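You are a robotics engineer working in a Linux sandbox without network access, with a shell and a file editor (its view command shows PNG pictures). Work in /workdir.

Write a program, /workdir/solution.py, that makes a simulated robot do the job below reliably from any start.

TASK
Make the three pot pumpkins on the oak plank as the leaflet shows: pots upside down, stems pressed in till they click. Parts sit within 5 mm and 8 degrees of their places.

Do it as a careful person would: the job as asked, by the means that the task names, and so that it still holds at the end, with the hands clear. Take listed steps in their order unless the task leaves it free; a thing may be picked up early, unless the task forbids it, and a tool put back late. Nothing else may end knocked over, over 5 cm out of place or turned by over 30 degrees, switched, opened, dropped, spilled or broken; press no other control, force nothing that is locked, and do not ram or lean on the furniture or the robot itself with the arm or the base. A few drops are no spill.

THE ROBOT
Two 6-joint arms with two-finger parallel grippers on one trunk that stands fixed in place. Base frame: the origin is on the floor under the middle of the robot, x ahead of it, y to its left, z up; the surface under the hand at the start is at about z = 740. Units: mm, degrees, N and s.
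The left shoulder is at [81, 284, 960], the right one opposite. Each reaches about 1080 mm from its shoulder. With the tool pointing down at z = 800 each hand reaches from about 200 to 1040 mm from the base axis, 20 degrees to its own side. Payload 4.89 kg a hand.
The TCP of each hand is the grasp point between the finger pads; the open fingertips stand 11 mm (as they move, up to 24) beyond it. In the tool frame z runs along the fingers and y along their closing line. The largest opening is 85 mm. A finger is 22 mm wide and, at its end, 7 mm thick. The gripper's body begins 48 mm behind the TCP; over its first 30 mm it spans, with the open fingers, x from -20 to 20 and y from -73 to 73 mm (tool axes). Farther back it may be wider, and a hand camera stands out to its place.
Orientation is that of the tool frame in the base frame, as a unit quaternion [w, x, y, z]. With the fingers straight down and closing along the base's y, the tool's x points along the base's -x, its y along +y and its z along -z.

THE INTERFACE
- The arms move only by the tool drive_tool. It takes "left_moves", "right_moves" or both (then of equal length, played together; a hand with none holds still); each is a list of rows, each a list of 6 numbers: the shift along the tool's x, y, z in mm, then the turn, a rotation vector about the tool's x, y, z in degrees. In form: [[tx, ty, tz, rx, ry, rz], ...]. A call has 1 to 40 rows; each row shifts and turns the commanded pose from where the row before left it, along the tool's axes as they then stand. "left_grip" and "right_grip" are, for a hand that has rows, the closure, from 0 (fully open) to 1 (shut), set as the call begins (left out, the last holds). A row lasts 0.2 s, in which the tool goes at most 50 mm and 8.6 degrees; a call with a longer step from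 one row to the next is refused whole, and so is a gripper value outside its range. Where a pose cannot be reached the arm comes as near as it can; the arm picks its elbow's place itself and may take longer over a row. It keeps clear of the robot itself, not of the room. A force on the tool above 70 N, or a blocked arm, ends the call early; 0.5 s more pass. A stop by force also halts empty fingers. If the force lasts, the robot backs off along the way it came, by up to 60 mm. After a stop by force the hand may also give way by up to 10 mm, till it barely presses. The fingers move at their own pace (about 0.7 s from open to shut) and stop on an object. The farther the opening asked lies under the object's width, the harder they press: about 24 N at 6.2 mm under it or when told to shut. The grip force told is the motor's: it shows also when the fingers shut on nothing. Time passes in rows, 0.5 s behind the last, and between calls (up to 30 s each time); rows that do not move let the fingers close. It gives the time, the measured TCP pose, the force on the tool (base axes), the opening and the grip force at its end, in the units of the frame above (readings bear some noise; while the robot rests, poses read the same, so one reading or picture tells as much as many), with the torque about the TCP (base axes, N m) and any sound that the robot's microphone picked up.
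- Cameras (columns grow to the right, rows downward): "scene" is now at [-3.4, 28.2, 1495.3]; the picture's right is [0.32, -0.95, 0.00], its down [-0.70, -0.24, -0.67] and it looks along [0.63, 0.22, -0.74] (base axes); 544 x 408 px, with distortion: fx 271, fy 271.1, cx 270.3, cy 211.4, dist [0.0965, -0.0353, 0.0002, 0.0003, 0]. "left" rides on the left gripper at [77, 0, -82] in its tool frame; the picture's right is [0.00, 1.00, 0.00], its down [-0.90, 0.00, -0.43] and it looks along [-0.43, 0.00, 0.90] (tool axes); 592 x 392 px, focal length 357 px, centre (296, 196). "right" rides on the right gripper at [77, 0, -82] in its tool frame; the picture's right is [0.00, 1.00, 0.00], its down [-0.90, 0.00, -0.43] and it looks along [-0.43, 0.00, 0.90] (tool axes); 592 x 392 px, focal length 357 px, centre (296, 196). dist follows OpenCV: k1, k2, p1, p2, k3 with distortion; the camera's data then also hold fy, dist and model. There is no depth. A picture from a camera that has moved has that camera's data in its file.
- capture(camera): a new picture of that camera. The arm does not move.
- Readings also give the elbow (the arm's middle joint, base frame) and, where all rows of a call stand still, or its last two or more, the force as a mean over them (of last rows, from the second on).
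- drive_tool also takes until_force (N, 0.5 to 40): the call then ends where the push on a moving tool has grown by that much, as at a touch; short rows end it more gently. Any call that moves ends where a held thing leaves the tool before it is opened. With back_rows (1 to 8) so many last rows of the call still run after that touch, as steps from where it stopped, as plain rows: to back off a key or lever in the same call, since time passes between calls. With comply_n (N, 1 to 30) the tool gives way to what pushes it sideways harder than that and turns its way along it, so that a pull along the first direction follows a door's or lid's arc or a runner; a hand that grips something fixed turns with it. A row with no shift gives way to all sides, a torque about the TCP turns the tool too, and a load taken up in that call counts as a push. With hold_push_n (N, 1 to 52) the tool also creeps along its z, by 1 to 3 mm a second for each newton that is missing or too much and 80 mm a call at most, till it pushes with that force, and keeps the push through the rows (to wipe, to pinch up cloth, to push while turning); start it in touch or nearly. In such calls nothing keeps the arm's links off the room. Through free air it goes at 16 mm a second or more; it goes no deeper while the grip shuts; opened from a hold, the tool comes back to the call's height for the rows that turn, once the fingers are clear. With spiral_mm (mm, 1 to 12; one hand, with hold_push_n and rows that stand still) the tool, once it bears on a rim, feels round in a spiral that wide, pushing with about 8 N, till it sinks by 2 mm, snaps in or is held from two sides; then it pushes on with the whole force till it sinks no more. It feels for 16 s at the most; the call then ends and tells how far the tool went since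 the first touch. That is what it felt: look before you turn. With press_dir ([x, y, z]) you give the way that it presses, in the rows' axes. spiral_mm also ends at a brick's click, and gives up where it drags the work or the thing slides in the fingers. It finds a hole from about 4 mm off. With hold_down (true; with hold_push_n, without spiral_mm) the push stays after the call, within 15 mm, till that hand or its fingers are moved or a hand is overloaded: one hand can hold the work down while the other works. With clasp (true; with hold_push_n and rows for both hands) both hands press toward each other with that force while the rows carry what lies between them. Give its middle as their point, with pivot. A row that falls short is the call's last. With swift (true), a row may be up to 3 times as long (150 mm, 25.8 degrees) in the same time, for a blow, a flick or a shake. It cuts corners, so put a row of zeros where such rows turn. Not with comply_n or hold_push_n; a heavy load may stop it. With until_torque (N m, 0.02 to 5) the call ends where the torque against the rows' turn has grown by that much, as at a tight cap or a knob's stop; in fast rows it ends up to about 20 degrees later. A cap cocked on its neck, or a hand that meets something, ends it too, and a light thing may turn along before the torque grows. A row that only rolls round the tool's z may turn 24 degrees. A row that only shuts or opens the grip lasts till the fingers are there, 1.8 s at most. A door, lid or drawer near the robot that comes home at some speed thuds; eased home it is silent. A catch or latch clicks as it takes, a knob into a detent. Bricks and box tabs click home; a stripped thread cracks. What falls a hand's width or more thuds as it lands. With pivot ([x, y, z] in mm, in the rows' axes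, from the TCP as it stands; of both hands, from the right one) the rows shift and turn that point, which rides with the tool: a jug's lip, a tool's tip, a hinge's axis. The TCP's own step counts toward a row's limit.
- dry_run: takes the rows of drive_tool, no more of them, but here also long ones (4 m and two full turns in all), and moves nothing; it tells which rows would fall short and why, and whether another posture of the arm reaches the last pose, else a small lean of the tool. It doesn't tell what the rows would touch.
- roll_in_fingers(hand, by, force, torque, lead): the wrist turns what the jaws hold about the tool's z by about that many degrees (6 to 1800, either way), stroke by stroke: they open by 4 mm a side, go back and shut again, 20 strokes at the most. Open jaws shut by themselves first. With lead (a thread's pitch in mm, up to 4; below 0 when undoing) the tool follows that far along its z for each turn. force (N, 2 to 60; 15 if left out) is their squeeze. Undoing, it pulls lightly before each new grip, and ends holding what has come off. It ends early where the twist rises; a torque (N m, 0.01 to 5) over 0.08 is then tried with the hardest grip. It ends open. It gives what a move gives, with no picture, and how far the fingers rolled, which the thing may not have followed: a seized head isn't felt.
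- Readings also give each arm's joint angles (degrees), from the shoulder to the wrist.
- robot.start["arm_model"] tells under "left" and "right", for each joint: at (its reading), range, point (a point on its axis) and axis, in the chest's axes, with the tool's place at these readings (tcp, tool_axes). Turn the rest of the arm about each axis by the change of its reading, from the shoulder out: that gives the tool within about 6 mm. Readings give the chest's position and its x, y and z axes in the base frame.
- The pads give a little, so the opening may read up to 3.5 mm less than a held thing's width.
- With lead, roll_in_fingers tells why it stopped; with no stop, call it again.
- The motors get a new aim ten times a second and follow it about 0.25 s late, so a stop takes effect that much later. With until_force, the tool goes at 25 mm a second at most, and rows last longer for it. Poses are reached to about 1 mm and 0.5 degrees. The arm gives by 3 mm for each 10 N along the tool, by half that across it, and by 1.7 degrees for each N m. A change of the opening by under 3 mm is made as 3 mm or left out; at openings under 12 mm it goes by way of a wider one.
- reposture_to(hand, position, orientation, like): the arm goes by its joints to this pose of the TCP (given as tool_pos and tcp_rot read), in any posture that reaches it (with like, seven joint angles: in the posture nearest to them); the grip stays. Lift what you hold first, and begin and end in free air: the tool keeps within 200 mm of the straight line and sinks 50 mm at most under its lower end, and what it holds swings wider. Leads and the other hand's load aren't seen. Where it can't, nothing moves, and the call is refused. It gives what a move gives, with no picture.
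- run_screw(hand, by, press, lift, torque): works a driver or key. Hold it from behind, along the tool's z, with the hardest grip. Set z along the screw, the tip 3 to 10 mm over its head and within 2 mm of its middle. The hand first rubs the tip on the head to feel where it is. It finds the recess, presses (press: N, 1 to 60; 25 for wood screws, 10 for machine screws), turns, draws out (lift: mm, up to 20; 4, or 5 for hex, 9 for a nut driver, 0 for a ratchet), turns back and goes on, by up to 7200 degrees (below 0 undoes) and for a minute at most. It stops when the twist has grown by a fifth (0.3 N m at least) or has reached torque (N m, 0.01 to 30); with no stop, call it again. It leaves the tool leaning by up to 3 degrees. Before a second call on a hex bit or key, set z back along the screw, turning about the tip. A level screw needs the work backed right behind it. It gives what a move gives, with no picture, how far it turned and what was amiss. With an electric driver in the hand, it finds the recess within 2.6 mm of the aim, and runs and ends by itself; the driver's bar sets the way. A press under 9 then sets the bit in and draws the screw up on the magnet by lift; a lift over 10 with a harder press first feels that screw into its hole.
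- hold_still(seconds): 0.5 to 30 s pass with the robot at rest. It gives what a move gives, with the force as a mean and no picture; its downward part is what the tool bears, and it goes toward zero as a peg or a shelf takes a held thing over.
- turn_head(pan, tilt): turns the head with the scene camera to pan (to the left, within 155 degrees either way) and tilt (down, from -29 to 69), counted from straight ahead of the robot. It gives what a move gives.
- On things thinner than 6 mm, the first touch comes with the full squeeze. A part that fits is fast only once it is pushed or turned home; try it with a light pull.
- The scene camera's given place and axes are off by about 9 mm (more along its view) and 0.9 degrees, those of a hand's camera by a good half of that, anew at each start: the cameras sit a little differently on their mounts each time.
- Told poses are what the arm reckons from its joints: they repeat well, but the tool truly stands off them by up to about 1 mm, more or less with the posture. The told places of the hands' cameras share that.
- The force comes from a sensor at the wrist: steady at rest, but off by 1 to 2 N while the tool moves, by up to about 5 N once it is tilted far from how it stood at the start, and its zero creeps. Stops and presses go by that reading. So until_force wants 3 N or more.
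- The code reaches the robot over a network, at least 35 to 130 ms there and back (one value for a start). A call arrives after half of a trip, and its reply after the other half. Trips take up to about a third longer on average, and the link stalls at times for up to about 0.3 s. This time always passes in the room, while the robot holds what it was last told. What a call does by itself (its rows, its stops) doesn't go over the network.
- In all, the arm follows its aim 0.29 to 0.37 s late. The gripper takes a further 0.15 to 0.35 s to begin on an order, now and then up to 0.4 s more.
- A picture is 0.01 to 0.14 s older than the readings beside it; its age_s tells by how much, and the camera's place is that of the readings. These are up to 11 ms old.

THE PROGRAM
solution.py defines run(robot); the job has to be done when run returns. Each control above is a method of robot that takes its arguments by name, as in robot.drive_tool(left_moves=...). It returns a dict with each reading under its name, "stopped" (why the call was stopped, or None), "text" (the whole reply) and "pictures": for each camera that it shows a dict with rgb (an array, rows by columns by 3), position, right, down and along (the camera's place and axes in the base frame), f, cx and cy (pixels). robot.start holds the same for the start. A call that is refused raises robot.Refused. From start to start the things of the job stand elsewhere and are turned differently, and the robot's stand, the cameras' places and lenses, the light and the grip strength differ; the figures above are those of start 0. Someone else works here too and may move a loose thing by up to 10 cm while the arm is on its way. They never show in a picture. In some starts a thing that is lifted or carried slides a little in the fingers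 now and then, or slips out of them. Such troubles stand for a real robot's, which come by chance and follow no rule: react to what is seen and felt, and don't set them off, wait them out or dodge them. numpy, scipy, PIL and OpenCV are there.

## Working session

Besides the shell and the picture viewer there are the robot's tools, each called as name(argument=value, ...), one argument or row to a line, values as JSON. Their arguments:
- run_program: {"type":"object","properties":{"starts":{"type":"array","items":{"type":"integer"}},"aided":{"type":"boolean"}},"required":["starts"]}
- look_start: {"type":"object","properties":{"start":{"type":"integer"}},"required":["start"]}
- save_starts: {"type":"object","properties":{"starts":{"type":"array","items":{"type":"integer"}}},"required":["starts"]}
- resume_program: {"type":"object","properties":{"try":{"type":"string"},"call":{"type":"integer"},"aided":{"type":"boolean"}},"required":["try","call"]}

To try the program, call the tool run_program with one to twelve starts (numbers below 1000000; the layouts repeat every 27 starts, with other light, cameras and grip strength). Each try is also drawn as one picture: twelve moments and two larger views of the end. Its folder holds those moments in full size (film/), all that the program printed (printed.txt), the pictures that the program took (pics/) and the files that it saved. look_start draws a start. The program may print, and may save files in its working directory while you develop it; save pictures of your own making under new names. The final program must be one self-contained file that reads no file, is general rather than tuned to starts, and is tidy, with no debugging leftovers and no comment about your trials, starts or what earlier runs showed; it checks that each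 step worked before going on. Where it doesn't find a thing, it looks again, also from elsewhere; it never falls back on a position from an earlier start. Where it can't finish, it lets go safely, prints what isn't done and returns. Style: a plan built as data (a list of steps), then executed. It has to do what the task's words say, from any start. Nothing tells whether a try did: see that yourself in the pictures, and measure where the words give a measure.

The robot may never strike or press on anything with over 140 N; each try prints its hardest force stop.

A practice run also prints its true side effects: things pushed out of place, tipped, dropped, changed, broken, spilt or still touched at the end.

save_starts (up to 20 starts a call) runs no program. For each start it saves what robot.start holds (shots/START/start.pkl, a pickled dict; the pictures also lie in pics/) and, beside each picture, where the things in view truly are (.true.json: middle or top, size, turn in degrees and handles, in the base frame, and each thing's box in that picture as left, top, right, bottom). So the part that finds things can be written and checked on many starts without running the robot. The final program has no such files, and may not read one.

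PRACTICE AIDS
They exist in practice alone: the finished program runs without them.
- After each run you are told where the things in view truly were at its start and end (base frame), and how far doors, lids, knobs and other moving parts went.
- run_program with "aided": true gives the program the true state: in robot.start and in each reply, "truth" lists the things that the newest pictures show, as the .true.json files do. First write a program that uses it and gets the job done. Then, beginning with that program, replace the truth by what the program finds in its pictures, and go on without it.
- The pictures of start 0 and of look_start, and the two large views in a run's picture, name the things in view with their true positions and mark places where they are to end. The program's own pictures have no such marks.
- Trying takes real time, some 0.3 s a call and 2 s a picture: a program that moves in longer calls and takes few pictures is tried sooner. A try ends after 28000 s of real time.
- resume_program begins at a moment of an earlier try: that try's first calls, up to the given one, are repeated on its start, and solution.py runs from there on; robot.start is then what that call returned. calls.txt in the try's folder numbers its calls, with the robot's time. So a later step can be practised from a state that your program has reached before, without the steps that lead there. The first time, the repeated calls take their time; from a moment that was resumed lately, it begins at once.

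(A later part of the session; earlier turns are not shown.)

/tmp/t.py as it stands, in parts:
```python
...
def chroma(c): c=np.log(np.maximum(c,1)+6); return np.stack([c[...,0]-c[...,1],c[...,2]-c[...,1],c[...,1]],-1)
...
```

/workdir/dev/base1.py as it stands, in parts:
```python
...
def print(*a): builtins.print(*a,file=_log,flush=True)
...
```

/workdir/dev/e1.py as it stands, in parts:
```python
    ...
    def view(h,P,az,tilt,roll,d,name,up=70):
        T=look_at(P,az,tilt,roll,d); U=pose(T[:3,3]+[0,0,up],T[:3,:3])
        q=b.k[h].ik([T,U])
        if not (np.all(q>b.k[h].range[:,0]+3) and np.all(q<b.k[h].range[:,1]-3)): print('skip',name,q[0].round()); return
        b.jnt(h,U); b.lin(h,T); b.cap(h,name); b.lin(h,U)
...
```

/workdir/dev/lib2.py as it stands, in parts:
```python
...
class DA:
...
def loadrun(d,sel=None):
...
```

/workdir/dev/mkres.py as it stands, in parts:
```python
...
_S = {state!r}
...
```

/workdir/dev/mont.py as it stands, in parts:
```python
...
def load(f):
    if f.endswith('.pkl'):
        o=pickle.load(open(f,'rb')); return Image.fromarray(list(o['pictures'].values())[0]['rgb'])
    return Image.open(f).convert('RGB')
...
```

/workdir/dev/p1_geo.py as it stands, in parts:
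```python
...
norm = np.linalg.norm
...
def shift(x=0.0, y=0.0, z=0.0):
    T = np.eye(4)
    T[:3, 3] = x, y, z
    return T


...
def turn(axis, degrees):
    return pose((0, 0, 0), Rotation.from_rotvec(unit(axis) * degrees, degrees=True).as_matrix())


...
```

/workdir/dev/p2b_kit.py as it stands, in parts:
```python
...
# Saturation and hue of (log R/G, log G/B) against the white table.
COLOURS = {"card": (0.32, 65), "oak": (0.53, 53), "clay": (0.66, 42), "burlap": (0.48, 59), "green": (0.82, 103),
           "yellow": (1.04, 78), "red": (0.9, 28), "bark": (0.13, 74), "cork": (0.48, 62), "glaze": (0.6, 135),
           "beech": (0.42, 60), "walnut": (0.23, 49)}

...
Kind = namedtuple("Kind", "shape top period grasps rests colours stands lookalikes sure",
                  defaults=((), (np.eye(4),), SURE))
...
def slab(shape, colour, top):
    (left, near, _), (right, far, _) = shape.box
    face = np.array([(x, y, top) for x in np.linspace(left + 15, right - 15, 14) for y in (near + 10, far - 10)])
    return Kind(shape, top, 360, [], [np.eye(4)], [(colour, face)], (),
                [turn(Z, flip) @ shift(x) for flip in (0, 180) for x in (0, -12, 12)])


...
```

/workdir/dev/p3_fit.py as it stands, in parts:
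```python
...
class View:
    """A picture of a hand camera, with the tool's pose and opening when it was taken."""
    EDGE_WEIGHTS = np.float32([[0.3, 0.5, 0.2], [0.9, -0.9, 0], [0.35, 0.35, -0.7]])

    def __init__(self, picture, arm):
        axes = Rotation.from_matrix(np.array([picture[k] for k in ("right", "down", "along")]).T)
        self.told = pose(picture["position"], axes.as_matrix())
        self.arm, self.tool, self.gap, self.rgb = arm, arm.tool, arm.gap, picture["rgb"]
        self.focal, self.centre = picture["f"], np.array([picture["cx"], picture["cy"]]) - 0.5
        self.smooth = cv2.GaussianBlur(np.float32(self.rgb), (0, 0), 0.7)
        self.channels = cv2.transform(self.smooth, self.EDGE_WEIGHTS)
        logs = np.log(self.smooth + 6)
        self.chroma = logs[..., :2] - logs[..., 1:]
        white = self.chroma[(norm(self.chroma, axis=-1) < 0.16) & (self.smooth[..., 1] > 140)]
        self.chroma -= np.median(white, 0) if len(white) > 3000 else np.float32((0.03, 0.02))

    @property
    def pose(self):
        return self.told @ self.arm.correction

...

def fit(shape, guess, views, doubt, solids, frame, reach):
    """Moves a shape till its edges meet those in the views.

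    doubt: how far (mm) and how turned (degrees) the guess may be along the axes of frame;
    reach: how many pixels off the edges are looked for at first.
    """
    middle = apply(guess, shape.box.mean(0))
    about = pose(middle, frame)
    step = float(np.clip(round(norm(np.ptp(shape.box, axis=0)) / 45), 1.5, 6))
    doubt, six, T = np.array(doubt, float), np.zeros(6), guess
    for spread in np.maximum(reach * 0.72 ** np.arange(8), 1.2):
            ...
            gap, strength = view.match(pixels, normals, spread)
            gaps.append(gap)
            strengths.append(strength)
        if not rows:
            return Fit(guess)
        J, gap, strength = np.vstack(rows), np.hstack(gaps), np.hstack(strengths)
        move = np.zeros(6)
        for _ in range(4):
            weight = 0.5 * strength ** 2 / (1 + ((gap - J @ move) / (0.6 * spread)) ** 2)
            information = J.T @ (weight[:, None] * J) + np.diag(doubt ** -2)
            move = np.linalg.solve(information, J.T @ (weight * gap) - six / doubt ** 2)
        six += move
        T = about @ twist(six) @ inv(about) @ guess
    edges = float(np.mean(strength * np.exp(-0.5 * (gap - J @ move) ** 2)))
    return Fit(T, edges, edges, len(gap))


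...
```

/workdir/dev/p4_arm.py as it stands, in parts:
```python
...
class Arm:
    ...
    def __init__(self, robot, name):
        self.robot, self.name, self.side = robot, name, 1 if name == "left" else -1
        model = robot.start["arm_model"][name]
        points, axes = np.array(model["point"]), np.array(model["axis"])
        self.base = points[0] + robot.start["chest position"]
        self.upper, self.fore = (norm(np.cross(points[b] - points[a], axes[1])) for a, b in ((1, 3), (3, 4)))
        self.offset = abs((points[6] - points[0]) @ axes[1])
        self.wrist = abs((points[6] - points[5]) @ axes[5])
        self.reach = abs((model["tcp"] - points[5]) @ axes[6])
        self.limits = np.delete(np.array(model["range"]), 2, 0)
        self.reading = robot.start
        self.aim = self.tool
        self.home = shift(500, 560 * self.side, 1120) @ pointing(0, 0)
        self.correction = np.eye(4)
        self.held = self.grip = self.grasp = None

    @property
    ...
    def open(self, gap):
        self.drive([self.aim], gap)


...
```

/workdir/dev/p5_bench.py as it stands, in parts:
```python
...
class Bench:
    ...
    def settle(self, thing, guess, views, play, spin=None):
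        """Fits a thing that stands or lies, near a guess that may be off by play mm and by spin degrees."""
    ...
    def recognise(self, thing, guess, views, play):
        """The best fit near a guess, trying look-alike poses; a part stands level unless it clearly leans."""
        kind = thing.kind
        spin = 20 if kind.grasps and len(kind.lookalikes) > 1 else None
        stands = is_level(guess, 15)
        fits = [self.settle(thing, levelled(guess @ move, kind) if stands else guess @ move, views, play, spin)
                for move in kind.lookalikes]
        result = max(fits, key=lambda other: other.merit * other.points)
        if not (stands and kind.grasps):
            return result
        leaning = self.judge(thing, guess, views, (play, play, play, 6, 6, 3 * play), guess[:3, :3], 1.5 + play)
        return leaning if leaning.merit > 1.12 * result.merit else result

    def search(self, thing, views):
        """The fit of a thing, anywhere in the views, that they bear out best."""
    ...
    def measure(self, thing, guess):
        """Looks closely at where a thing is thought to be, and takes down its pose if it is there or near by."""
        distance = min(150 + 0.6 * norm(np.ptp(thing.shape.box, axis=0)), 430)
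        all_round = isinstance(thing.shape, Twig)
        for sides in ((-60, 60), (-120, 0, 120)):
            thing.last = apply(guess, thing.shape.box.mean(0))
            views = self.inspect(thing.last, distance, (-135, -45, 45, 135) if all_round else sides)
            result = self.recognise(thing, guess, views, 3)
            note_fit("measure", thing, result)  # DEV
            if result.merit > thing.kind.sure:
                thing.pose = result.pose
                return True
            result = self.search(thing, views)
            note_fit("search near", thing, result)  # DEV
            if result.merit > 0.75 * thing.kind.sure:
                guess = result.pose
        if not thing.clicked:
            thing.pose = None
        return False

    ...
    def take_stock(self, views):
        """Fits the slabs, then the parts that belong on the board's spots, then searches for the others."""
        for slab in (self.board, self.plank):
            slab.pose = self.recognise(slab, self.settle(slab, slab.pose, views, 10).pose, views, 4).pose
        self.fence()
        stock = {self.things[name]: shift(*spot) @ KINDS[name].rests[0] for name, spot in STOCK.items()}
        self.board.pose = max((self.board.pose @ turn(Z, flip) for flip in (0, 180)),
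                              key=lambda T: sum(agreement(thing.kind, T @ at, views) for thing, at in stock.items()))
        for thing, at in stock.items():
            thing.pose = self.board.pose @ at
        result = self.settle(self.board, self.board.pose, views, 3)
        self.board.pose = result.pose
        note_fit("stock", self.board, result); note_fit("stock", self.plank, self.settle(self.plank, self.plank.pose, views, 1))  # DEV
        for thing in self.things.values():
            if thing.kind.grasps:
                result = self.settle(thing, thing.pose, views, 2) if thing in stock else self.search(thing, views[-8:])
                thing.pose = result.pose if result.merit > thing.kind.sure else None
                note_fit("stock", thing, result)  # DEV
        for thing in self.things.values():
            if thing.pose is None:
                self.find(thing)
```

```bash
cd /workdir && cat dev/d_notes.py dev/lib2.py dev/ideal.py dev/fake.py dev/mkres.py dev/lg.sh
```

```text
import pickle, time, builtins
np.set_printoptions(precision=1, suppress=True, linewidth=200)
_LOG = open('log.txt', 'w')
_T = {'truth': {}, 'calls': 0, 't0': time.time()}
def note(*a): builtins.print(*a, file=_LOG, flush=True)
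_TN={'plank':'oak display plank','board':'pumpkin parts board','large pot':'large pumpkin pot','middle pot':'middle pumpkin pot','little pot':'little pumpkin pot','green leaf':'green maple leaf','yellow leaf':'yellow maple leaf','red leaf':'red maple leaf','birch stem':'birch twig stem','cork stem':'cork stem','knob stem':'green knob stem'}
def note_fit(what, thing, r, change=None):
    s = f"{what} {thing.name} m={r.merit:.2f} e={r.edges:.2f} n={r.points}"
    if r.pose is not None:
        c = apply(r.pose, thing.shape.box.mean(0) + (1.2 * X if 'birch' in thing.name else 0)); s += f" at {c} tilt {angle(r.pose[:3,2],Z):.0f} yaw {heading(r.pose[:,0]):.0f}"
        ts = _T['truth'].get(_TN.get(thing.name, 'burlap collar'))
        if ts:
            t = min(ts, key=lambda t: norm(c - t['centre'])); s += f" ERR {c - t['centre']} true tilt {t['tilt']} yaw {t['yaw']}"
    if change is not None: s += f" change {untwist(change)}"
    note(s)
def note_drive(arm, way, options):
    o = arm.reading; h = arm.name
    extra = [l for l in o['text'].split('\n') if not l.startswith(('left', 'right', 'clock', 'chest', 'head', 'stopped', 'truth'))]
    note(f"  d{_T['calls']} t={o['clock']} {h[0]} n={len(way)-1} to {way[-1][:3,3]} err {np.array(o[h+'_tool_pos'])-way[-1][:3,3]} F {o[h+'_contact_force']} gap {o[h+'_finger_gap']} {o[h+'_grasp_force']}",
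         {k[-5:]: round(v, 2) if isinstance(v, float) else v for k, v in options.items()}, (o['stopped'] or '')[:90], extra or '')
def note_view(bench, view):
    n = _T['views'] = _T.get('views', -1) + 1; o = _T['capture']
    for t in o.get('truth') or []: _T['truth'][t['name']] = [t] if t['name'] != 'burlap collar' else [u for u in o['truth'] if u['name'] == t['name']]
    pickle.dump(dict(picture=o['pictures'][view.arm.name], arm=view.arm.name, gap=view.gap, tool=view.tool, truth=o.get('truth'), correction=view.arm.correction,
                     held=view.arm.held and view.arm.held.name, grip=view.arm.grip, poses={k: t.pose for k, t in bench.things.items()}), open(f'v{n:03d}.pkl', 'wb'))
    note(f"  v{n} call {_T['calls']} real {time.time()-_T['t0']:.0f}")
class Counted:
    def __init__(s, robot): s.r = robot; s.start = robot.start; s.Refused = robot.Refused
    def __getattr__(s, k):
        def call(**a):
            o = getattr(s.r, k)(**a); _T['calls'] += 1; _T[k] = o
            return o
        return call
import glob,os
PARTS_=sorted(os.path.basename(f)[:-3] for f in glob.glob('/workdir/dev/p[1-9]*.py')); exec(open('/workdir/dev/lib.py').read())
def note(*a): print(*a)
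TN={'oak display plank':'plank','pumpkin parts board':'board','large pumpkin pot':'large pot','middle pumpkin pot':'middle pot','little pumpkin pot':'little pot','green maple leaf':'green leaf','yellow maple leaf':'yellow leaf','red maple leaf':'red leaf','birch twig stem':'birch stem','cork stem':'cork stem','green knob stem':'knob stem'}
class DA:
    def __init__(s,name): s.name=name; s.correction=np.eye(4); s.gap=85; s.held=None; s.cast=np.zeros(2)
import re
@lru_cache(maxsize=None)
def logpos(d):
    out={}; last={}
    for l in open(d+'/log.txt'):
        m=re.match(r'  d\d+ t=\S+ (\w) n=\d+ to \[(.*?)\] err \[(.*?)\]',l)
        if m: last[m[1]]=np.array(m[2].split(),float)+np.array(m[3].split(),float)
        m=re.match(r'  v(\d+) ',l)
        if m: out[int(m[1])]=dict(last)
    return out
def toolof(d,n,o):
    if 'tool' in o: return o['tool']
    p=o['picture']; T=pose(p['position'],Rotation.from_matrix(np.array([p[k] for k in ('right','down','along')]).T).as_matrix())@inv(MOUNT)
    q=logpos(d).get(n,{}).get(o['arm'][0])
    if q is not None: T[:3,3]=q
    return T
def loadrun(d,sel=None):
    arms={h:DA(h) for h in ('left','right')}; V={}
    for f in sorted(glob.glob(d+'/v*.pkl')):
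        n=int(f[-7:-4])
        if sel is not None and n not in sel: continue
        o=pickle.load(open(f,'rb')); a=arms[o['arm']]; a.gap=o['gap']; a.correction=o['correction']; a.tool=toolof(d,n,o); v=View(o['picture'],a); v.o=o; v.n=n; V[n]=v
    if os.path.exists(d+'/he.pkl'):
        for h,c in pickle.load(open(d+'/he.pkl','rb')).items(): arms[h].correction=c
    return (list(V.values()) if sel is None else V),arms
def truth(V):
    out={}
    for v in V:
        for t in v.o['truth'] or []:
            if t['name'] in TN: out[TN[t['name']]]=t
    return out
SURV=sorted(glob.glob('/workdir/runs/010_*'))
def restore(d,n=-1):
    f=sorted(glob.glob(d+'/v*.pkl'))[n]; o=pickle.load(open(f,'rb')); st=int(d.split('start')[1])
    class R: start=pickle.load(open(f'shots/{st%27}/start.pkl','rb'))
    b=Bench(R)
    for k,T in o['poses'].items(): b.things[k].pose=T
    if b.plank.pose is not None: b.fence()
    for a in b.arms: a.aim=a.home
    arm=b.arms[o['arm']=='right']; arm.correction=o['correction']; arm.reading=dict(arm.reading); arm.reading[arm.name+'_finger_gap']=o['gap']
    T=toolof(d,int(f[-7:-4]),o); arm.aim=T
    q=Rotation.from_matrix(T[:3,:3]).as_quat(); arm.reading[arm.name+'_tool_pos']=T[:3,3]; arm.reading[arm.name+'_tcp_rot']=[q[3],*q[:3]]
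    v=View(o['picture'],arm); v.o=o
    if o['held']: arm.held=b.things[o['held']]; arm.grip=o['grip']; arm.grasp=Grasp(inv(arm.grip),o['gap']+1,min(o['gap']+17,85),0)
    return b,arm,v
# whole job with ideal perception on a kinematic robot
import sys,os,pickle,json,time,glob
import numpy as np
sys.path.insert(0,'/workdir/dev'); from fake import Fake
def main(n):
    os.makedirs(f'/tmp/id{n}',exist_ok=True); os.chdir(f'/tmp/id{n}')
    G={'__name__':'sol'}; exec(compile(open('/workdir/solution.py').read(),'/workdir/solution.py','exec'),G)
    B,U=G['Bench'],G['Builder']; P=pickle.load(open(f'/workdir/dev/lay{n}.pkl','rb')); rob=Fake(n,G); st={}
    def survey(s):
        for k,T in P.items(): s.things[k].pose=T
        s.fence()
    def find(s,t):
        size=np.linalg.norm(np.ptp(t.shape.box,axis=0)); ar=t.kind.stands is G['RACK_SPOTS'] and t.kind.period and G['is_level'](t.pose,15)
        if not s.inspect(t.middle,min(150+.6*size,430),(-135,-45,45,135) if ar else (-60,60)): print('NO VIEW',t.name)
        if t.kind.stands and 'stem' not in t.name and t.pose[2,3]>800: t.pose=t.pose.copy(); t.pose[2,3]=st['goal'][2,3]
    B.survey=survey; B.find=find; B.capture=lambda s,a:True; U.confirm=lambda *a:True; U.check_hold=lambda *a:0
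    route=B.route
    def rt(s,arm,target,gap):
        r=route(s,arm,target,gap)
        if r is None and sys._getframe(1).f_code.co_name=='travel':
            e=np.array([arm.aim,target]); print('NOROUTE',arm.held and arm.held.name,e[:,:3,3].round().tolist(),arm.inverse(e).round().tolist(),s.room(arm,e,arm.gap).round(1),arm.strain(e).round(1))
            for lv in (0,1):
                t=G['paced'](arm.swing(G['shift'](z=110)@e[0],G['shift'](z=110)@e[1],lv,1),.4); print('  ',s.room(arm,t,arm.gap).round()[::2],arm.strain(t).round()[::2])
        return r
    B.route=rt
    pick=U.pick
    def pk(s,t,leg): st['w']=leg.grasp.width; st.setdefault('legs',[]).append(t.name[0]+t.name.split()[1][0]+leg.arm.name[0].upper()); return pick(s,t,leg)
    U.pick=pk; goal=U.goal
    def gl(s,step): st['goal']=goal(s,step); return st['goal']
    U.goal=gl; dt=rob.drive_tool
    def drive(**k):
        o=dt(**k)
        for h in ('left','right'):
            if k.get(h+'_grip')==1: o[h+'_finger_gap']=st['w']-1
        o['text']='click'; return o
    rob.drive_tool=drive; t=time.time(); G['run'](rob); print(n,round(time.time()-t),'s sim',rob.o['clock'],' '.join(st['legs']),flush=True)
for n in sys.argv[1:]: main(int(n))
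import pickle,json,sys,os,numpy as np
class Fake:
    class Refused(Exception): pass
    def __init__(s,n,G):
        s.G=G; s.start=pickle.load(open(f'/workdir/shots/{n}/start.pkl','rb')); s.o=dict(s.start); s.o['text']=''; s.o['stopped']=None
        s.start['truth']=json.load(open(f'/workdir/shots/{n}/pics/000_scene.true.json'))['things']
        s.T={h:G['Arm'](s,h).tool for h in ('left','right')}
    def drive_tool(s,**k):
        G=s.G; o=s.o=dict(s.o)
        for h in ('left','right'):
            rows=k.get(h+'_moves')
            if rows:
                assert len(rows)<=40
                for r in rows:
                    assert np.linalg.norm(r[:3])<=50 and np.linalg.norm(r[3:])<=8.6,r
                    s.T[h]=s.T[h]@G['twist'](np.array(r))
                q=G['Rotation'].from_matrix(s.T[h][:3,:3]).as_quat(); o[h+'_tool_pos']=s.T[h][:3,3].tolist(); o[h+'_tcp_rot']=[q[3],*q[:3]]; o['clock']=round(o['clock']+.2*len(rows)+.6,1)
                if h+'_grip' in k: o[h+'_finger_gap']=85*(1-k[h+'_grip'])
        return o
    def capture(s,camera):
        C=s.T[camera]@s.G['MOUNT']; p=dict(s.start['pictures'][camera]); p.update(position=C[:3,3],right=C[:3,0],down=C[:3,1],along=C[:3,2])
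        return dict(pictures={camera:p})
if __name__=='__main__':
    os.makedirs('/tmp/fk',exist_ok=True); os.chdir('/tmp/fk')
    for n in sys.argv[1:]:
        G={'__name__':'sol'}; exec(compile(open('/workdir/solution.py').read(),'/workdir/solution.py','exec'),G); G['run'](Fake(int(n),G)); print(open('log.txt').read()[-400:])
# mkres.py RUN START STEPINDEX : writes dev/res.py, which resumes at that step; prints the call number
import sys,re,pickle,base64,glob,numpy as np
run,st,k=sys.argv[1],sys.argv[2],int(sys.argv[3]); d=f'/workdir/runs/{run}_start{st}'
L=open(d+'/log.txt').read().split('\n'); idx=[i for i,l in enumerate(L) if l.startswith('STEP')][k]
call=int(L[idx].split()[-1]); n=[int(re.match(r'  v(\d+)',l)[1]) for l in L[idx:] if re.match(r'  v(\d+)',l)][0]
o=pickle.load(open(f'{d}/v{n:03d}.pkl','rb')); cor={}
for l in L:
    if l.startswith('calibrated'):
        from scipy.spatial.transform import Rotation as R
        six=np.array(re.search(r'\[(.*)\]',l)[1].split(),float); T=np.eye(4); T[:3,3]=six[:3]; T[:3,:3]=R.from_rotvec(six[3:],degrees=True).as_matrix(); cor[l.split()[1]]=T.tolist()
for f in sorted(glob.glob(d+'/v*.pkl'))[18:]:
    q=pickle.load(open(f,'rb')); cor[q['arm']]=q['correction'].tolist()
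state=dict(poses={a:b.tolist() for a,b in o['poses'].items()},cor=cor,model=pickle.load(open(f'/workdir/shots/{int(st)%27}/start.pkl','rb'))['arm_model'],done=list({re.search(r"part='(.*?)'",l)[1] for l in L[:idx] if l.startswith('STEP')}-{re.search(r"part='(.*?)'",l)[1] for l in L[idx:] if l.startswith('STEP')}-({'cork stem','knob stem'} if run=='012' else set())))
open('/workdir/dev/res.py','w').write(f'''
_S = {state!r}
_run = run
def _survey(bench):
    for a, T in _S['poses'].items(): bench.things[a].pose = np.array(T)
    for arm in bench.arms: arm.correction = np.array(_S['cor'][arm.name])
    bench.fence()
Bench.survey = _survey
_init = Builder.__init__
def _init2(self, robot):
    robot.start.setdefault('arm_model', _S['model'])
    _init(self, robot)
    self.done |= set(step for step in PLAN if step.part in _S['done'])
Builder.__init__ = _init2
''')
print('call',call)
#!/bin/bash
# lg.sh run start from-pattern lines [d]  : compact log
f=/workdir/runs/$1_start$2/log.txt
sed -n "/$3/,\$p" $f | grep -v "^    try" | if [ "$5" = d ]; then cat; else grep -v "^  d[0-9]" ; fi | awk '/^  v[0-9]/{v=$1;next}{print (v?v" ":"")$0; v=""}' | sed -E 's/ +/ /g; s/\[ /[/g; s/ \]/]/g; s/true tilt/T/; s/stopped in row/STOP/; s/the force on the tool changed by as much.*//; s/'"'"'//g' | cut -c1-190 | head -$4
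```

```bash
cd /workdir && cat dev/t28.py dev/t29.py; ls runs | tr '\n' ' '; df -h /workdir | tail -1; free -m
```

```text
import pickle,numpy as np
np.set_printoptions(precision=2,suppress=True,linewidth=200)
R=pickle.load(open('dev/chroma.pkl','rb'))
cast={}
for k in {r[:2] for r in R}: cast[k]=np.median([r[4] for r in R if r[:2]==k and r[3]=='card' and r[2]<18],0)
wh={k:np.median([r[5] for r in R if r[:2]==k and r[2]<18],0) for k in cast}
print('card-white',np.mean([cast[k]-wh[k] for k in cast],0),np.std([cast[k]-wh[k] for k in cast],0), 'card sd',np.std(list(cast.values()),0))
card=np.mean([cast[k]-wh[k] for k in cast],0)
for c in sorted({r[3] for r in R}):
    S=[r for r in R if r[3]==c]; s=c+f' {len(S)}'
    for f in (lambda r:r[4], lambda r:r[4]-r[5], lambda r:r[4]-cast[r[:2]]+card):
        A=np.array([f(r) for r in S]); m=np.median(A,0); u=m/np.linalg.norm(m); B=(A-m)@np.array([u,[-u[1],u[0]]]).T
        s+=f' | {np.linalg.norm(m):.2f} {np.degrees(np.arctan2(m[1],m[0])):.0f} p90 {np.percentile(abs(B),90,axis=0)}'
    print(s)
print({k:(cast[k]-card).round(2).tolist() for k in sorted(cast) if k[0] in('67','69','72','54')},{k:wh[k].round(2).tolist() for k in sorted(cast) if k[0] in('67','69','72','54')})
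exec(open('dev/lib2.py').read())
np.set_printoptions(precision=2,suppress=True,linewidth=200)
R=pickle.load(open('dev/chroma.pkl','rb'))
cast={k:np.median([r[4] for r in R if r[:2]==k and r[3]=='card' and r[2]<18],0)-(0.135,0.29) for k in {r[:2] for r in R}}
E=[]
for d in sorted(glob.glob('runs/01[57]_*')):
    for v in loadrun(d,[0,1])[0].values():
        logs=np.log(v.smooth+6); raw=logs[...,:2]-logs[...,1:]; blue=v.smooth[...,2]*(v.smooth.max(-1)<250)
        E.append([np.median(raw[blue>np.percentile(blue,p)],0)-cast[d[-2:],v.arm.name[0]] for p in (70,85,95)])
E=np.array(E); print(E.mean(0),E.std(0),abs(E-E.mean(0)).max(0))
o=maple().loops[0][:,:2]; m=cv2.moments(np.float32(o)); A=m['m00']; print(A,m['m01']/A, m['m01']/(A-np.pi*7.3**2))
002_start1 004_start0 005_start0 006_start0 006_start20 007_start0 007_start2 007_start20 007_start25 008_start0 009_start0 010_start27 010_start31 010_start32 010_start34 010_start40 010_start43 010_start46 010_start48 010_start49 010_start50 010_start52 010_start53 011_start27 011_start34 011_start46 011_start49 012_start27 012_start34 012_start43 012_start53 013_start34 014_start34 015_start54 015_start55 015_start56 015_start57 015_start58 015_start59 015_start60 015_start61 015_start62 016_start60 017_start63 017_start64 017_start65 017_start66 017_start67 017_start68 017_start69 017_start70 017_start71 017_start72 017_start73 017_start74 /dev/vda        252G  6.4G   75G   8% /
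               total        used        free      shared  buff/cache   available
Mem:            3984         362        3443          13         412        3621
Swap:              0           0           0
```

```bash
cd /workdir && cat > dev/t30.py <<'E'
exec(open('dev/lib2.py').read())
np.set_printoptions(precision=2,suppress=True,linewidth=200)
for d in sorted(glob.glob('runs/01[057]_*')):
    s=d[-2:]
    for v in loadrun(d,[0,1])[0].values():
        logs=np.log(v.smooth+6); raw=logs[...,:2]-logs[...,1:]; ok=v.smooth.max(-1)<250; blue=v.smooth[...,2]*ok
        s+=f" | clip {1-ok.mean():.2f} blue70 {np.percentile(blue,70):.0f} cast {np.median(raw[blue>np.percentile(blue,70)],0)}"
    print(s)
E
OMP_NUM_THREADS=1 python3 dev/t30.py
```

```text
27 | clip 0.11 blue70 154 cast [0.02 0.02] | clip 0.01 blue70 181 cast [0.02 0.02]
31 | clip 0.01 blue70 177 cast [0.03 0.  ] | clip 0.01 blue70 176 cast [0.03 0.01]
32 | clip 0.02 blue70 125 cast [0.02 0.  ] | clip 0.03 blue70 192 cast [0.02 0.  ]
34 | clip 0.01 blue70 148 cast [0.03 0.  ] | clip 0.00 blue70 176 cast [0.03 0.  ]
40 | clip 0.17 blue70 115 cast [0.06 0.09] | clip 0.17 blue70 132 cast [0.04 0.03]
43 | clip 0.06 blue70 152 cast [-0.01 -0.01] | clip 0.00 blue70 174 cast [-0.01 -0.01]
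46 | clip 0.07 blue70 132 cast [ 0.03 -0.01] | clip 0.01 blue70 183 cast [ 0.03 -0.02]
48 | clip 0.00 blue70 166 cast [0.   0.01] | clip 0.00 blue70 153 cast [0.   0.01]
49 | clip 0.11 blue70 113 cast [0.07 0.08] | clip 0.03 blue70 142 cast [0.07 0.08]
50 | clip 0.06 blue70 150 cast [0.08 0.04] | clip 0.08 blue70 167 cast [0.08 0.04]
52 | clip 0.01 blue70 150 cast [0.07 0.06] | clip 0.01 blue70 159 cast [0.07 0.05]
53 | clip 0.01 blue70 110 cast [0.03 0.04] | clip 0.01 blue70 167 cast [0.03 0.04]
54 | clip 0.02 blue70 200 cast [-0.02 -0.05] | clip 0.05 blue70 163 cast [ 0.03 -0.03]
55 | clip 0.03 blue70 104 cast [-0.01  0.04] | clip 0.02 blue70 106 cast [0.03 0.05]
56 | clip 0.00 blue70 176 cast [ 0.01 -0.03] | clip 0.00 blue70 160 cast [ 0.03 -0.01]
57 | clip 0.11 blue70 130 cast [0.13 0.05] | clip 0.00 blue70 170 cast [0.05 0.01]
58 | clip 0.00 blue70 133 cast [ 0.03 -0.  ] | clip 0.00 blue70 170 cast [-0.02 -0.03]
59 | clip 0.07 blue70 110 cast [ 0.04 -0.  ] | clip 0.01 blue70 122 cast [0.04 0.  ]
60 | clip 0.11 blue70 131 cast [0.04 0.06] | clip 0.02 blue70 192 cast [0.03 0.06]
61 | clip 0.06 blue70 117 cast [0.02 0.01] | clip 0.00 blue70 117 cast [0.04 0.03]
62 | clip 0.00 blue70 108 cast [0.04 0.03] | clip 0.00 blue70 114 cast [0.02 0.03]
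63 | clip 0.00 blue70 150 cast [0.   0.02] | clip 0.01 blue70 183 cast [ 0. -0.]
64 | clip 0.00 blue70 115 cast [0.07 0.05] | clip 0.07 blue70 133 cast [0.06 0.06]
65 | clip 0.06 blue70 139 cast [-0.01 -0.04] | clip 0.00 blue70 190 cast [-0.02 -0.06]
66 | clip 0.00 blue70 166 cast [ 0.   -0.01] | clip 0.00 blue70 136 cast [0.06 0.03]
67 | clip 0.02 blue70 119 cast [0.08 0.02] | clip 0.03 blue70 101 cast [0.16 0.07]
68 | clip 0.00 blue70 130 cast [0.02 0.01] | clip 0.00 blue70 147 cast [0.02 0.01]
69 | clip 0.00 blue70 106 cast [-0.04 -0.05] | clip 0.00 blue70 125 cast [-0.04 -0.03]
70 | clip 0.00 blue70 177 cast [-0.04 -0.03] | clip 0.00 blue70 166 cast [0.02 0.  ]
71 | clip 0.01 blue70 159 cast [0.08 0.07] | clip 0.00 blue70 159 cast [0.05 0.05]
72 | clip 0.00 blue70 111 cast [0.02 0.05] | clip 0.01 blue70 115 cast [0.14 0.11]
73 | clip 0.00 blue70 102 cast [0.07 0.05] | clip 0.00 blue70 105 cast [0.09 0.05]
74 | clip 0.00 blue70 157 cast [0.04 0.01] | clip 0.07 blue70 150 cast [0.02 0.02]
```

```bash
cd /workdir && python3 - <<'E'
import re
def sub(f,a,b):
    s=open(f).read(); assert s.count(a)==1,(f,a,s.count(a)); open(f,'w').write(s.replace(a,b))
sub('dev/p3_fit.py','''        white = self.chroma[(norm(self.chroma, axis=-1) < 0.16) & (self.smooth[..., 1] > 140)]
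        self.chroma -= np.median(white, 0) if len(white) > 3000 else np.float32((0.03, 0.02))
''','''        if arm.cast is None:
            blue = self.smooth[..., 2] * (self.smooth.max(-1) < 250)
            arm.cast = np.median(self.chroma[blue >= np.percentile(blue, 70)], 0) - 0.01
        self.chroma -= arm.cast
''')
sub('dev/p3_fit.py','''    """A picture of a hand camera, with the tool's pose and opening when it was taken."""
''','''    """A picture of a hand camera, with the tool's pose and opening when it was taken.

    The white table in a camera's first picture tells that camera's colour cast.
    """
''')
sub('dev/p4_arm.py','''        self.held = self.grip = self.grasp = None
''','''        self.cast = self.held = self.grip = self.grasp = None
''')
sub('dev/p2b_kit.py','''COLOURS = {"card": (0.32, 65), "oak": (0.53, 53), "clay": (0.66, 42), "burlap": (0.48, 59), "green": (0.82, 103),
           "yellow": (1.04, 78), "red": (0.9, 28), "bark": (0.13, 74), "cork": (0.48, 62), "glaze": (0.6, 135),
''','''COLOURS = {"card": (0.32, 65), "oak": (0.52, 50), "clay": (0.64, 41), "burlap": (0.48, 59), "green": (0.81, 103),
           "yellow": (1.05, 77), "red": (0.9, 26), "bark": (0.14, 73), "cork": (0.49, 61), "glaze": (0.55, 133),
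''')
sub('dev/p2b_kit.py','''    return Kind(shape, top, 360, [], [np.eye(4)], [(colour, face)], (),
                [turn(Z, flip) @ shift(x) for flip in (0, 180) for x in (0, -12, 12)])
''','''    return Kind(shape, top, 360, [], [np.eye(4)], [(colour, face)], (), [shift(x) for x in (0, -12, 12)])
''')
sub('dev/p5_bench.py','''            slab.pose = self.recognise(slab, self.settle(slab, slab.pose, views, 10).pose, views, 4).pose
''','''            near = self.settle(slab, slab.pose, views, 10).pose
            slab.pose = max((self.recognise(slab, near @ turn(Z, flip), views, 4) for flip in (0, 180)), key=weight).pose
''')
sub('dev/p5_bench.py','''max(fits, key=lambda other: other.merit * other.points)''','''max(fits, key=weight)''')
sub('dev/p3_fit.py','''

def fit(shape, guess''','''

def weight(result):
    """How much of the pictures speaks for a fit."""
    return result.merit * result.points


def fit(shape, guess''')
sub('dev/p3_fit.py','''            weight = 0.5 * strength ** 2 / (1 + ((gap - J @ move) / (0.6 * spread)) ** 2)
            information = J.T @ (weight[:, None] * J) + np.diag(doubt ** -2)
            move = np.linalg.solve(information, J.T @ (weight * gap) - six / doubt ** 2)
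''','''            trust = 0.5 * strength ** 2 / (1 + ((gap - J @ move) / (0.6 * spread)) ** 2)
            information = J.T @ (trust[:, None] * J) + np.diag(doubt ** -2)
            move = np.linalg.solve(information, J.T @ (trust * gap) - six / doubt ** 2)
''')
sub('dev/p5_bench.py','''            if result.merit > thing.kind.sure:
                thing.pose = result.pose
                return True
''','''            if result.merit > thing.kind.sure or (result.edges > thing.kind.sure + 0.15 and result.merit > 0.2):
                thing.pose = result.pose
                return True
''')
sub('dev/p5_bench.py','''                guess = result.pose
        if not thing.clicked:
            thing.pose = None
''','''                guess = result.pose
        if thing.kind.grasps and not thing.clicked:
            thing.pose = None
''')
sub('dev/p5_bench.py','''        for sides in ((-60, 60), (-120, 0, 120)):
            thing.last''','''        for sides in ((-60, 60), (-120, 0, 120)):
            if not thing.kind.grasps and guess[:3, 0] @ thing.pose[:3, 0] < 0:
                guess = guess @ turn(Z, 180)
            thing.last''')
sub('dev/lib2.py',"s.cast=np.zeros(2)","s.cast=None")
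E
cat dev/ov.py; cat dev/lib.py; dev/lg.sh 017 70 'STEP.*little' 40
```

```text
# ov.py run:start:view:thing ...  overlay of the believed pose (held or placed)
exec(open('dev/lib2.py').read())
import sys
ims=[]; full='-f' in sys.argv
for a in sys.argv[1:]:
    if a[0]=='-': continue
    run,st,n,k=a.split(':'); b,arm,v=restore(f'runs/{run}_start{st}',int(n)); th=[t for t in b.things.values() if t.name.startswith(k)][0]
    T=v.tool@arm.grip if arm.held is th else th.pose
    sol=b.placed(th)+([(arm.held.shape,v.tool@arm.grip)] if arm.held not in (None,th) else [])
    if T is None: im=v.rgb.copy()
    elif full:
        im=v.rgb.copy()
        for p in v.outline(th.shape,T,sol,4)[1]: cv2.circle(im,tuple(np.int32(p*16)),14,(0,255,255),-1,cv2.LINE_AA,4)
    else: im=overlay(v,[(th.shape,T)],size=400,pad=30,solids=sol,step=2.5)
    if T is not None:
        print(a,'agree',round(agreement(th.kind,T,[v],sol),2),[(c,len(ch),round(float(norm(np.median(ch,0))),2),round(heading(np.median(ch,0)))) for c,p in th.kind.colours for ch in [sample(v.chroma,v.project(apply(T,p)))[v.sees(apply(T,p),sol)]] if len(ch)])
    cv2.putText(im,a,(4,14),0,.45,(255,0,255)); ims.append(im)
sheet(ims,2 if full else 3)
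import glob,pickle,time,os
from PIL import Image, ImageDraw
for _f in PARTS_: exec(compile(open(f'/workdir/dev/{_f}.py').read(),_f,'exec'),globals())
np.set_printoptions(precision=2,suppress=True,linewidth=170)
HE=pickle.load(open('/workdir/dev/he.pkl','rb'))
class Cam0:
    def __init__(s,x,gap=85): s.correction=twist(x[:6]); s.gap=gap; s.held=None
def loadv(run,n,start=0):
    o=pickle.load(open(glob.glob(f'runs/{run}_start{start}/cap{n:02d}*.pkl')[0],'rb')); h,p=list(o['pictures'].items())[0]
    return View(p,Cam0(HE[start,h],o['state'][h+'_finger_gap'] if 'state' in o else 85))
def overlay(v,items,size=420,pad=15,solids=(),step=1.5):
    px=[v.outline(s,T,solids,step)[1] for s,T in items]; a=np.vstack(px)
    if len(a)==0: a=np.array([[0,0],[592,392.]])
    c=(a.min(0)+a.max(0))/2; k=size/(np.ptp(a,axis=0).max()+2*pad)
    M=np.array([[k,0,size/2-k*c[0]],[0,k,size/2-k*c[1]]])
    im=cv2.warpAffine(v.rgb,M,(size,size),flags=cv2.INTER_CUBIC)
    for p in a: cv2.circle(im,tuple(np.int32((p*k+M[:,2])*16)),18,(0,255,255),-1,cv2.LINE_AA,4)
    return im
def sheet(ims,cols,out='pics/a.png'):
    w=max(m.shape[1] for m in ims);h=max(m.shape[0] for m in ims)
    W=np.zeros((h*((len(ims)+cols-1)//cols),w*cols,3),np.uint8)
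    for i,m in enumerate(ims): W[i//cols*h:i//cols*h+m.shape[0],i%cols*w:i%cols*w+m.shape[1]]=m
    Image.fromarray(W).save(out)
def rect(v,O,U,V,u0,u1,v0,v1,s,grid=5):
    u,w=np.meshgrid(u0+(np.arange((u1-u0)*s)+.5)/s,v1-(np.arange((v1-v0)*s)+.5)/s)
    q=v.project(np.array(O)+u[...,None]*unit(U)+w[...,None]*unit(V)).astype('f')
    im=Image.fromarray(cv2.remap(v.rgb,q[...,0],q[...,1],cv2.INTER_CUBIC)); d=ImageDraw.Draw(im)
    for a in range(int(np.ceil(u0/grid))*grid,u1,grid):
        for b in range(int(np.ceil(v0/grid))*grid,v1+1,grid):
            x,y=(a-u0)*s,(v1-b)*s; r=1 if (a%(2*grid) or b%(2*grid)) else 3
            d.line([x-r,y,x+r,y],fill=(0,255,255)); d.line([x,y-r,x,y+r],fill=(0,255,255))
        if a%(2*grid)==0: d.text(((a-u0)*s+2,2),str(a),fill=(255,0,255))
    for b in range(int(np.ceil(v0/(2*grid)))*2*grid,v1,2*grid): d.text((2,(v1-b)*s),str(b),fill=(255,0,255))
    return np.array(im)
def boxes_on(v,group,T):
    im=cv2.resize(v.rgb,None,fx=2,fy=2,interpolation=cv2.INTER_CUBIC)
    im=np.uint8(255*(im/255.)**.6)
    for s,o in group.members:
        c=np.array(list(itertools.product(*s.box.T)))+o; p=v.project(apply(T,c))*2+.5
        for i in range(8):
            for b in (1,2,4):
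                if not i&b: cv2.line(im,tuple(np.int32(p[i]*16)),tuple(np.int32(p[i|b]*16)),(255,0,0),1,cv2.LINE_AA,4)
    return im
STEP Step(picture=2, action=set_down, part=little pot, boss=2, turn=0) call 123
v44 measure plank m=0.48 e=0.65 n=311 at [797.1 79.5 753.4] tilt 0 yaw -90 ERR [-0.9 -0.5 1.4] T 0 yaw -90.0
plan little pot 202 [(0, L, 0, 0.1, 6.5, 11), (262, L, 0, 1.8, 6.5, 67), (262, L, 26, 2.3, 2.5, 63), (591, L, 26, 1.3, 8.3, 40)]
v45 confirm little pot m=0.47 e=0.73 n=247 at [621.3 227.5 779.] tilt 180 yaw -92 ERR [0.3 -0.5 1.] T 180 yaw -92.0
v46 hold little pot m=0.56 e=0.74 n=176 at [621.6 228.3 807.5] tilt 179 yaw -92 ERR [0.6 0.3 1.5] T 179 yaw -92.0 change [0.5 0.5 1. -0.1 -0.9 0.1]
plan little pot 57 [(0, L, 50, 0.0, 6.7, 12), (226, L, 50, 1.8, 6.7, 66), (226, L, 26, 1.6, 4.7, 63), (591, L, 26, 1.3, 8.3, 40)]
v47 hold little pot m=0.52 e=0.72 n=176 at [589.2 299.1 804.5] tilt 103 yaw -2 ERR [0.2 0.1 0.5] T 103 yaw -2.0 change [-0.3 0. 0.7 0.1 -0. 0.]
confirm board m=0.20 e=0.61 n=37 at [618.2 99.2 755.3] tilt 0 yaw -92 ERR [1.2 -0.8 0.3] T 0 yaw -92.0
lowered little pot 1.2 [0. 0. 0.]
v49 measure little pot m=0.59 e=0.69 n=503 at [591.2 298. 776.3] tilt 103 yaw -1 ERR [0.2 -0. 0.3] T 103 yaw -2.0
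sits? little pot [-298. -206.3 24.] 103.2 0
plan little pot 6 [(0, L, 26, 1.6, 5.5, 63), (591, L, 26, 1.3, 8.3, 40)]
v50 confirm little pot m=0.61 e=0.73 n=250 at [591.2 298.8 775.7] tilt 103 yaw -1 ERR [0.2 0.8 -0.3] T 103 yaw -2.0
v51 hold little pot m=0.57 e=0.69 n=229 at [590.3 299.2 806.7] tilt 104 yaw -1 ERR [0.3 1.2 0.7] T 103 yaw -2.0 change [0.9 0.1 0.4 -0. 1.1 0.1]
plan little pot 4 [(0, L, 50, 0.0, 4.4, 62), (591, L, 50, 1.4, 8.6, 41)]
mishap in hand: the little pot slipped out of the fingers
mishap: the little pot slipped out of the fingers
v53 search little pot m=0.60 e=0.77 n=449 at [736. 104. 782.8] tilt 89 yaw -21 ERR [1. -0. 1.8] T 89 yaw 102.0
v55 measure little pot m=0.55 e=0.76 n=445 at [736.2 104. 782.7] tilt 89 yaw -20 ERR [1.2 0. 1.7] T 89 yaw 102.0
sits? little pot [-126.4 -89.3 23.6] 89.5 0
postponed: no grasp takes the little pot to its place
STEP Step(picture=2, action=set_down, part=little pot, boss=2, turn=0) call 162
v57 measure plank m=0.44 e=0.62 n=290 at [797.2 79. 753.1] tilt 0 yaw -90 ERR [-0.8 -1. 1.1] T 0 yaw -90.0
postponed: no grasp takes the little pot to its place
STEP Step(picture=2, action=set_down, part=little pot, boss=2, turn=0) call 166
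v59 measure plank m=0.44 e=0.61 n=292 at [797.2 78.8 752.9] tilt 0 yaw -90 ERR [-0.8 -1.2 0.9] T 0 yaw -90.0
postponed: no grasp takes the little pot to its place
```

```bash
cd /workdir && python3 - <<'E'
def sub(f,a,b):
    s=open(f).read(); assert s.count(a)==1,(f,a,s.count(a)); open(f,'w').write(s.replace(a,b))
sub('dev/lib2.py','def loadrun(d,sel=None):\n    arms={h:DA(h) for h in (\'left\',\'right\')}; V={}\n','''@lru_cache(maxsize=None)
def castof(d,h):
    for f in sorted(glob.glob(d+'/v*.pkl')):
        o=pickle.load(open(f,'rb'))
        if o['arm']==h:
            if 'cast' in o: return o['cast']
            a=DA(h); a.tool=np.eye(4); View(o['picture'],a); return a.cast
def loadrun(d,sel=None):
    arms={h:DA(h) for h in ('left','right')}; V={}
    for h in arms: arms[h].cast=castof(d,h)
''')
sub('dev/lib2.py',"    for a in b.arms: a.aim=a.home\n","    for a in b.arms: a.aim=a.home; a.cast=castof(d,a.name)\n")
sub('dev/d_notes.py',"correction=view.arm.correction,","correction=view.arm.correction, cast=view.arm.cast,")
sub('dev/mkres.py',"arm.correction = np.array(_S['cor'][arm.name])","arm.correction = np.array(_S['cor'][arm.name]); arm.cast = np.float32(_S['cast'][arm.name])")
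sub('dev/mkres.py',"state=dict(","import os; os.chdir('/workdir'); G={}; exec(open('dev/lib2.py').read(),G)\nstate=dict(cast={h:G['castof'](d,h).tolist() for h in ('left','right')},")
E
OMP_NUM_THREADS=1 python3 dev/ov.py -f 017:70:56:little 017:70:57:little 017:69:134:red 017:69:135:red
```

```text
017:70:56:little agree 0.58 [('clay', 167, 0.67, 43)]
017:70:57:little agree 0.64 [('clay', 167, 0.66, 43)]
017:69:134:red agree 0.0 []
017:69:135:red agree 0.0 []
```

View /workdir/pics/a.png

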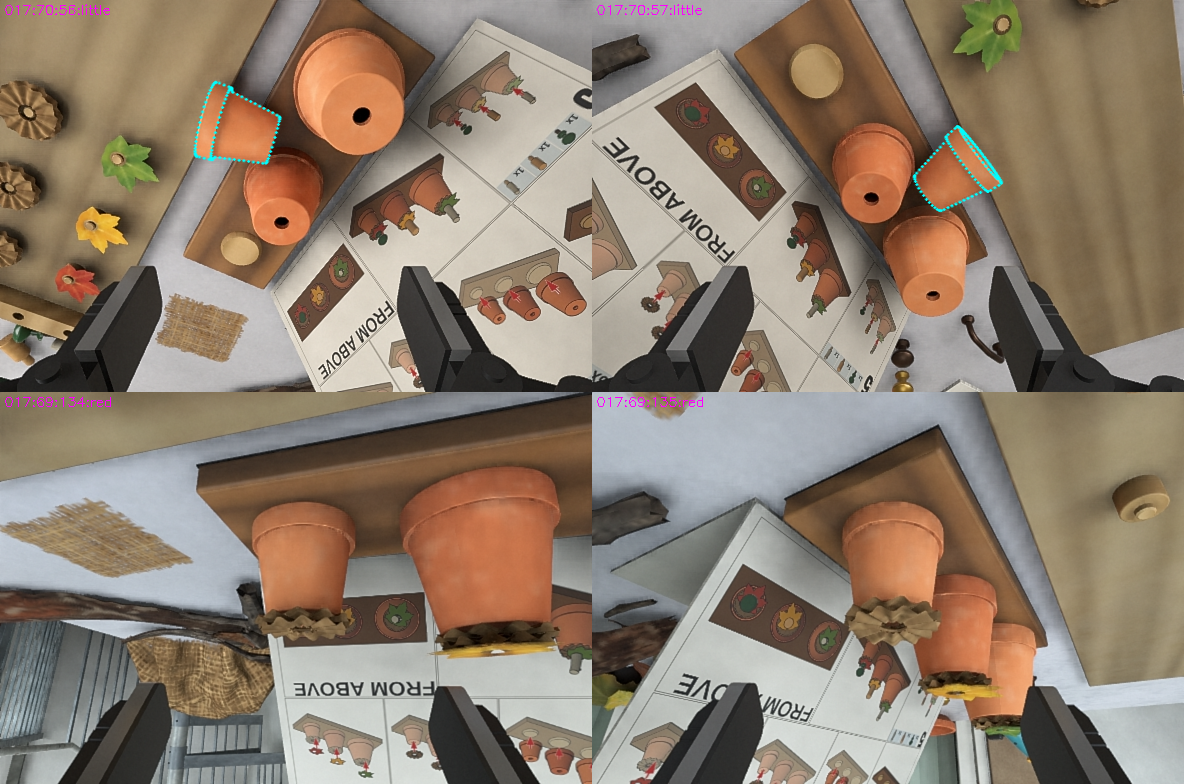

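```bash
cd /workdir && for d in runs/01[257]_*; do python3 - $d <<'E'
import sys,re
d=sys.argv[1]; out=[]; picks=0
for l in open(d+'/log.txt'):
    if l.startswith('  d') and "'_grip': 1.0" in l: picks+=1
    if l.startswith('mishap:') or l.startswith('postponed'): out.append(f"{picks}:{l.split(':',1)[1].strip()[:42]}")
    if l.startswith('hold wide'):
        c=[float(x) for x in re.search(r'change \[(.*)\]',l)[1].split()]
        if (c[0]**2+c[2]**2)**.5>4: out.append(f"{picks}:slid {l.split()[2]} {l.split()[3]}")
print(d[5:],picks,out)
E
done
```

```text
012_start27 10 []
012_start34 13 []
012_start43 14 ['14:slid birch stem']
012_start53 25 ['25:slid birch stem']
015_start54 43 ['2:slid large pot', '2:slid large pot', '2:slid large pot', '2:slid large pot', '2:slid large pot', '2:slid large pot', '8:slid middle pot', '27:the fingers missed the yellow leaf', '33:the yellow leaf did not come to sit in its', '39:the fingers missed the yellow leaf', '40:the fingers missed the yellow leaf', '41:the fingers missed the yellow leaf', '42:the fingers missed the yellow leaf', '43:the yellow leaf slipped out of the fingers', '43:the yellow leaf was not found', '43:the yellow leaf was not found']
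015_start55 20 ['4:the little pot is not where it was', '13:the fingers missed the red leaf', '16:there is too little room round the birch s']
015_start56 21 ['13:there is too little room round the birch s', '18:the birch stem slipped out of the fingers', '19:slid birch stem']
015_start57 17 ['15:the left hand found no free way']
015_start58 18 ['15:there is too little room round the cork st', '16:the fingers missed the cork stem']
015_start59 24 ['21:the birch stem was not found', '23:there is too little room round the knob st']
015_start60 20 ['13:slid birch stem', '15:slid birch stem', '18:there is too little room round the cork st']
015_start61 16 ['4:slid middle pot', '12:there is too little room round the birch s']
015_start62 19 ['2:the middle pot is not where it was', '7:slid little pot']
017_start63 17 ['2:slid large pot', '2:the large pot stayed behind as the hand ro']
017_start64 20 []
017_start65 19 ['11:slid second collar']
017_start66 18 ['0:the large pot is not where it was']
017_start67 9 ['4:slid middle pot', '9:the plank was not found']
017_start68 22 ['2:slid large pot', '2:the large pot stayed behind as the hand ro', '19:there is too little room round the cork st']
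017_start69 15 ['2:slid large pot', '6:the little pot slipped out of the fingers', '15:no grasp takes the red leaf to its place', '15:no grasp takes the red leaf to its place', '15:no grasp takes the red leaf to its place']
017_start70 6 ['4:slid middle pot', '6:the little pot slipped out of the fingers', '6:no grasp takes the little pot to its place', '6:no grasp takes the little pot to its place', '6:no grasp takes the little pot to its place']
017_start71 16 ['0:the large pot is not where it was']
017_start72 6 []
017_start73 19 []
017_start74 19 []
```

```bash
cd /workdir && for s in 69 70; do grep -n -B9 'mishap in hand' runs/017_start$s/log.txt | cut -c1-260; done; sed -n '/d155 /,/d156 /p' runs/017_start70/log.txt | head -3; grep -n 'stopped\|left the\|slip' runs/017_start70/calls.txt | tail -5 | cut -c1-250
```

```text
265-  d149 t=410.6 l n=1 to [773.5 308.5 806.9] err [ 0.1 -0.9  0.3] F [1.1, -1.3, 2.3] gap 70.5 0.1 {'_grip': 0.17}  
266-  d150 t=411.5 l n=1 to [773.5 308.5 806.9] err [ 0.1 -0.8  0.3] F [0.9, -1.4, 2.0] gap 70.5 0.0 {'_grip': 0.17}  
267-  d151 t=415.0 l n=14 to [784.2 349.6 775.3] err [ 0.4 -0.8 -0.3] F [1.2, -1.3, 1.1] gap 70.5 0.0 {'force': 6}  
268-  d152 t=417.2 l n=1 to [784.2 349.6 775.3] err [ 0.4 -0.8  0. ] F [1.3, -1.3, 1.4] gap 50.7 27.2 {'_grip': 1.0}  
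269-  d153 t=418.9 l n=5 to [784.2 349.6 805.3] err [ 0.5 -0.5 -0.1] F [2.1, -0.6, -0.4] gap 50.7 26.3 {}  
270-  v52 call 154 real 1213
271-hold little pot m=0.54 e=0.61 n=181 at [790.5 367.2 806.3] tilt 104 yaw 142 ERR [-0.5 -0.8  0.3] true tilt 103 yaw 142.0 change [ 0.6 -0.6 -0.1 -0.1  0.7  0.2]
272-plan little pot 4 [(0, 'L', 50, 0.0, 1.6, 53), (591, 'L', 50, 2.5, 3.6, 51)]
273-  d155 t=427.9 l n=33 to [993.9  20.7 835. ] err [-81.4 143.8  58.4] F [0.1, 0.8, 1.0] gap 20.7 2.8 {} stopped in row 17 (left hand): the held thing left the tool; the commanded pose is now the 
274:mishap in hand: the little pot slipped out of the fingers
262-  d148 t=419.9 l n=1 to [593.6 364.5 799.2] err [-1.   0.6 -0.2] F [1.5, 0.6, -1.2] gap 70.0 0.1 {'_grip': 0.17}  
263-  d149 t=420.8 l n=1 to [593.6 364.5 799.2] err [-0.9  0.6 -0.2] F [1.6, 0.9, -1.5] gap 70.0 0.1 {'_grip': 0.17}  
264-  d150 t=424.4 l n=14 to [591.4 317.5 774.9] err [-0.6 -0.2  0.3] F [1.1, 1.3, -0.7] gap 70.0 0.1 {'force': 6}  
265-  d151 t=426.6 l n=1 to [591.4 317.5 774.9] err [-0.6 -0.3  0.3] F [1.1, 1.6, -0.6] gap 51.1 29.1 {'_grip': 1.0}  
266-  d152 t=428.3 l n=5 to [591.4 317.5 804.9] err [-0.7  0.8  0.3] F [1.7, 0.6, -2.8] gap 51.1 29.6 {}  
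267-  v51 call 153 real 1311
268-hold little pot m=0.57 e=0.69 n=229 at [590.3 299.2 806.7] tilt 104 yaw -1 ERR [0.3 1.2 0.7] true tilt 103 yaw -2.0 change [ 0.9  0.1  0.4 -0.   1.1  0.1]
269-plan little pot 4 [(0, 'L', 50, 0.0, 4.4, 62), (591, 'L', 50, 1.4, 8.6, 41)]
270-  d154 t=438.1 l n=30 to [793.9 -28.6 836.7] err [-48.  183.1  59.2] F [0.3, 0.3, -1.4] gap 0.0 6.7 {} stopped in row 16 (left hand): the held thing left the tool; the commanded pose is now the 
271:mishap in hand: the little pot slipped out of the fingers
  d155 t=441.2 l n=12 to [711.5 214.1 980.6] err [-0.3  0.1 -0.1] F [0.8, -0.2, -0.5] gap 85.1 0.0 {'_grip': 0.0}  
  v52 call 156 real 1351
  d157 t=445.5 l n=17 to [711.5  94.9 980.6] err [-0.4 -0.5  0.7] F [0.2, 0.7, 0.4] gap 85.1 0.0 {'_grip': 0.0}  
```

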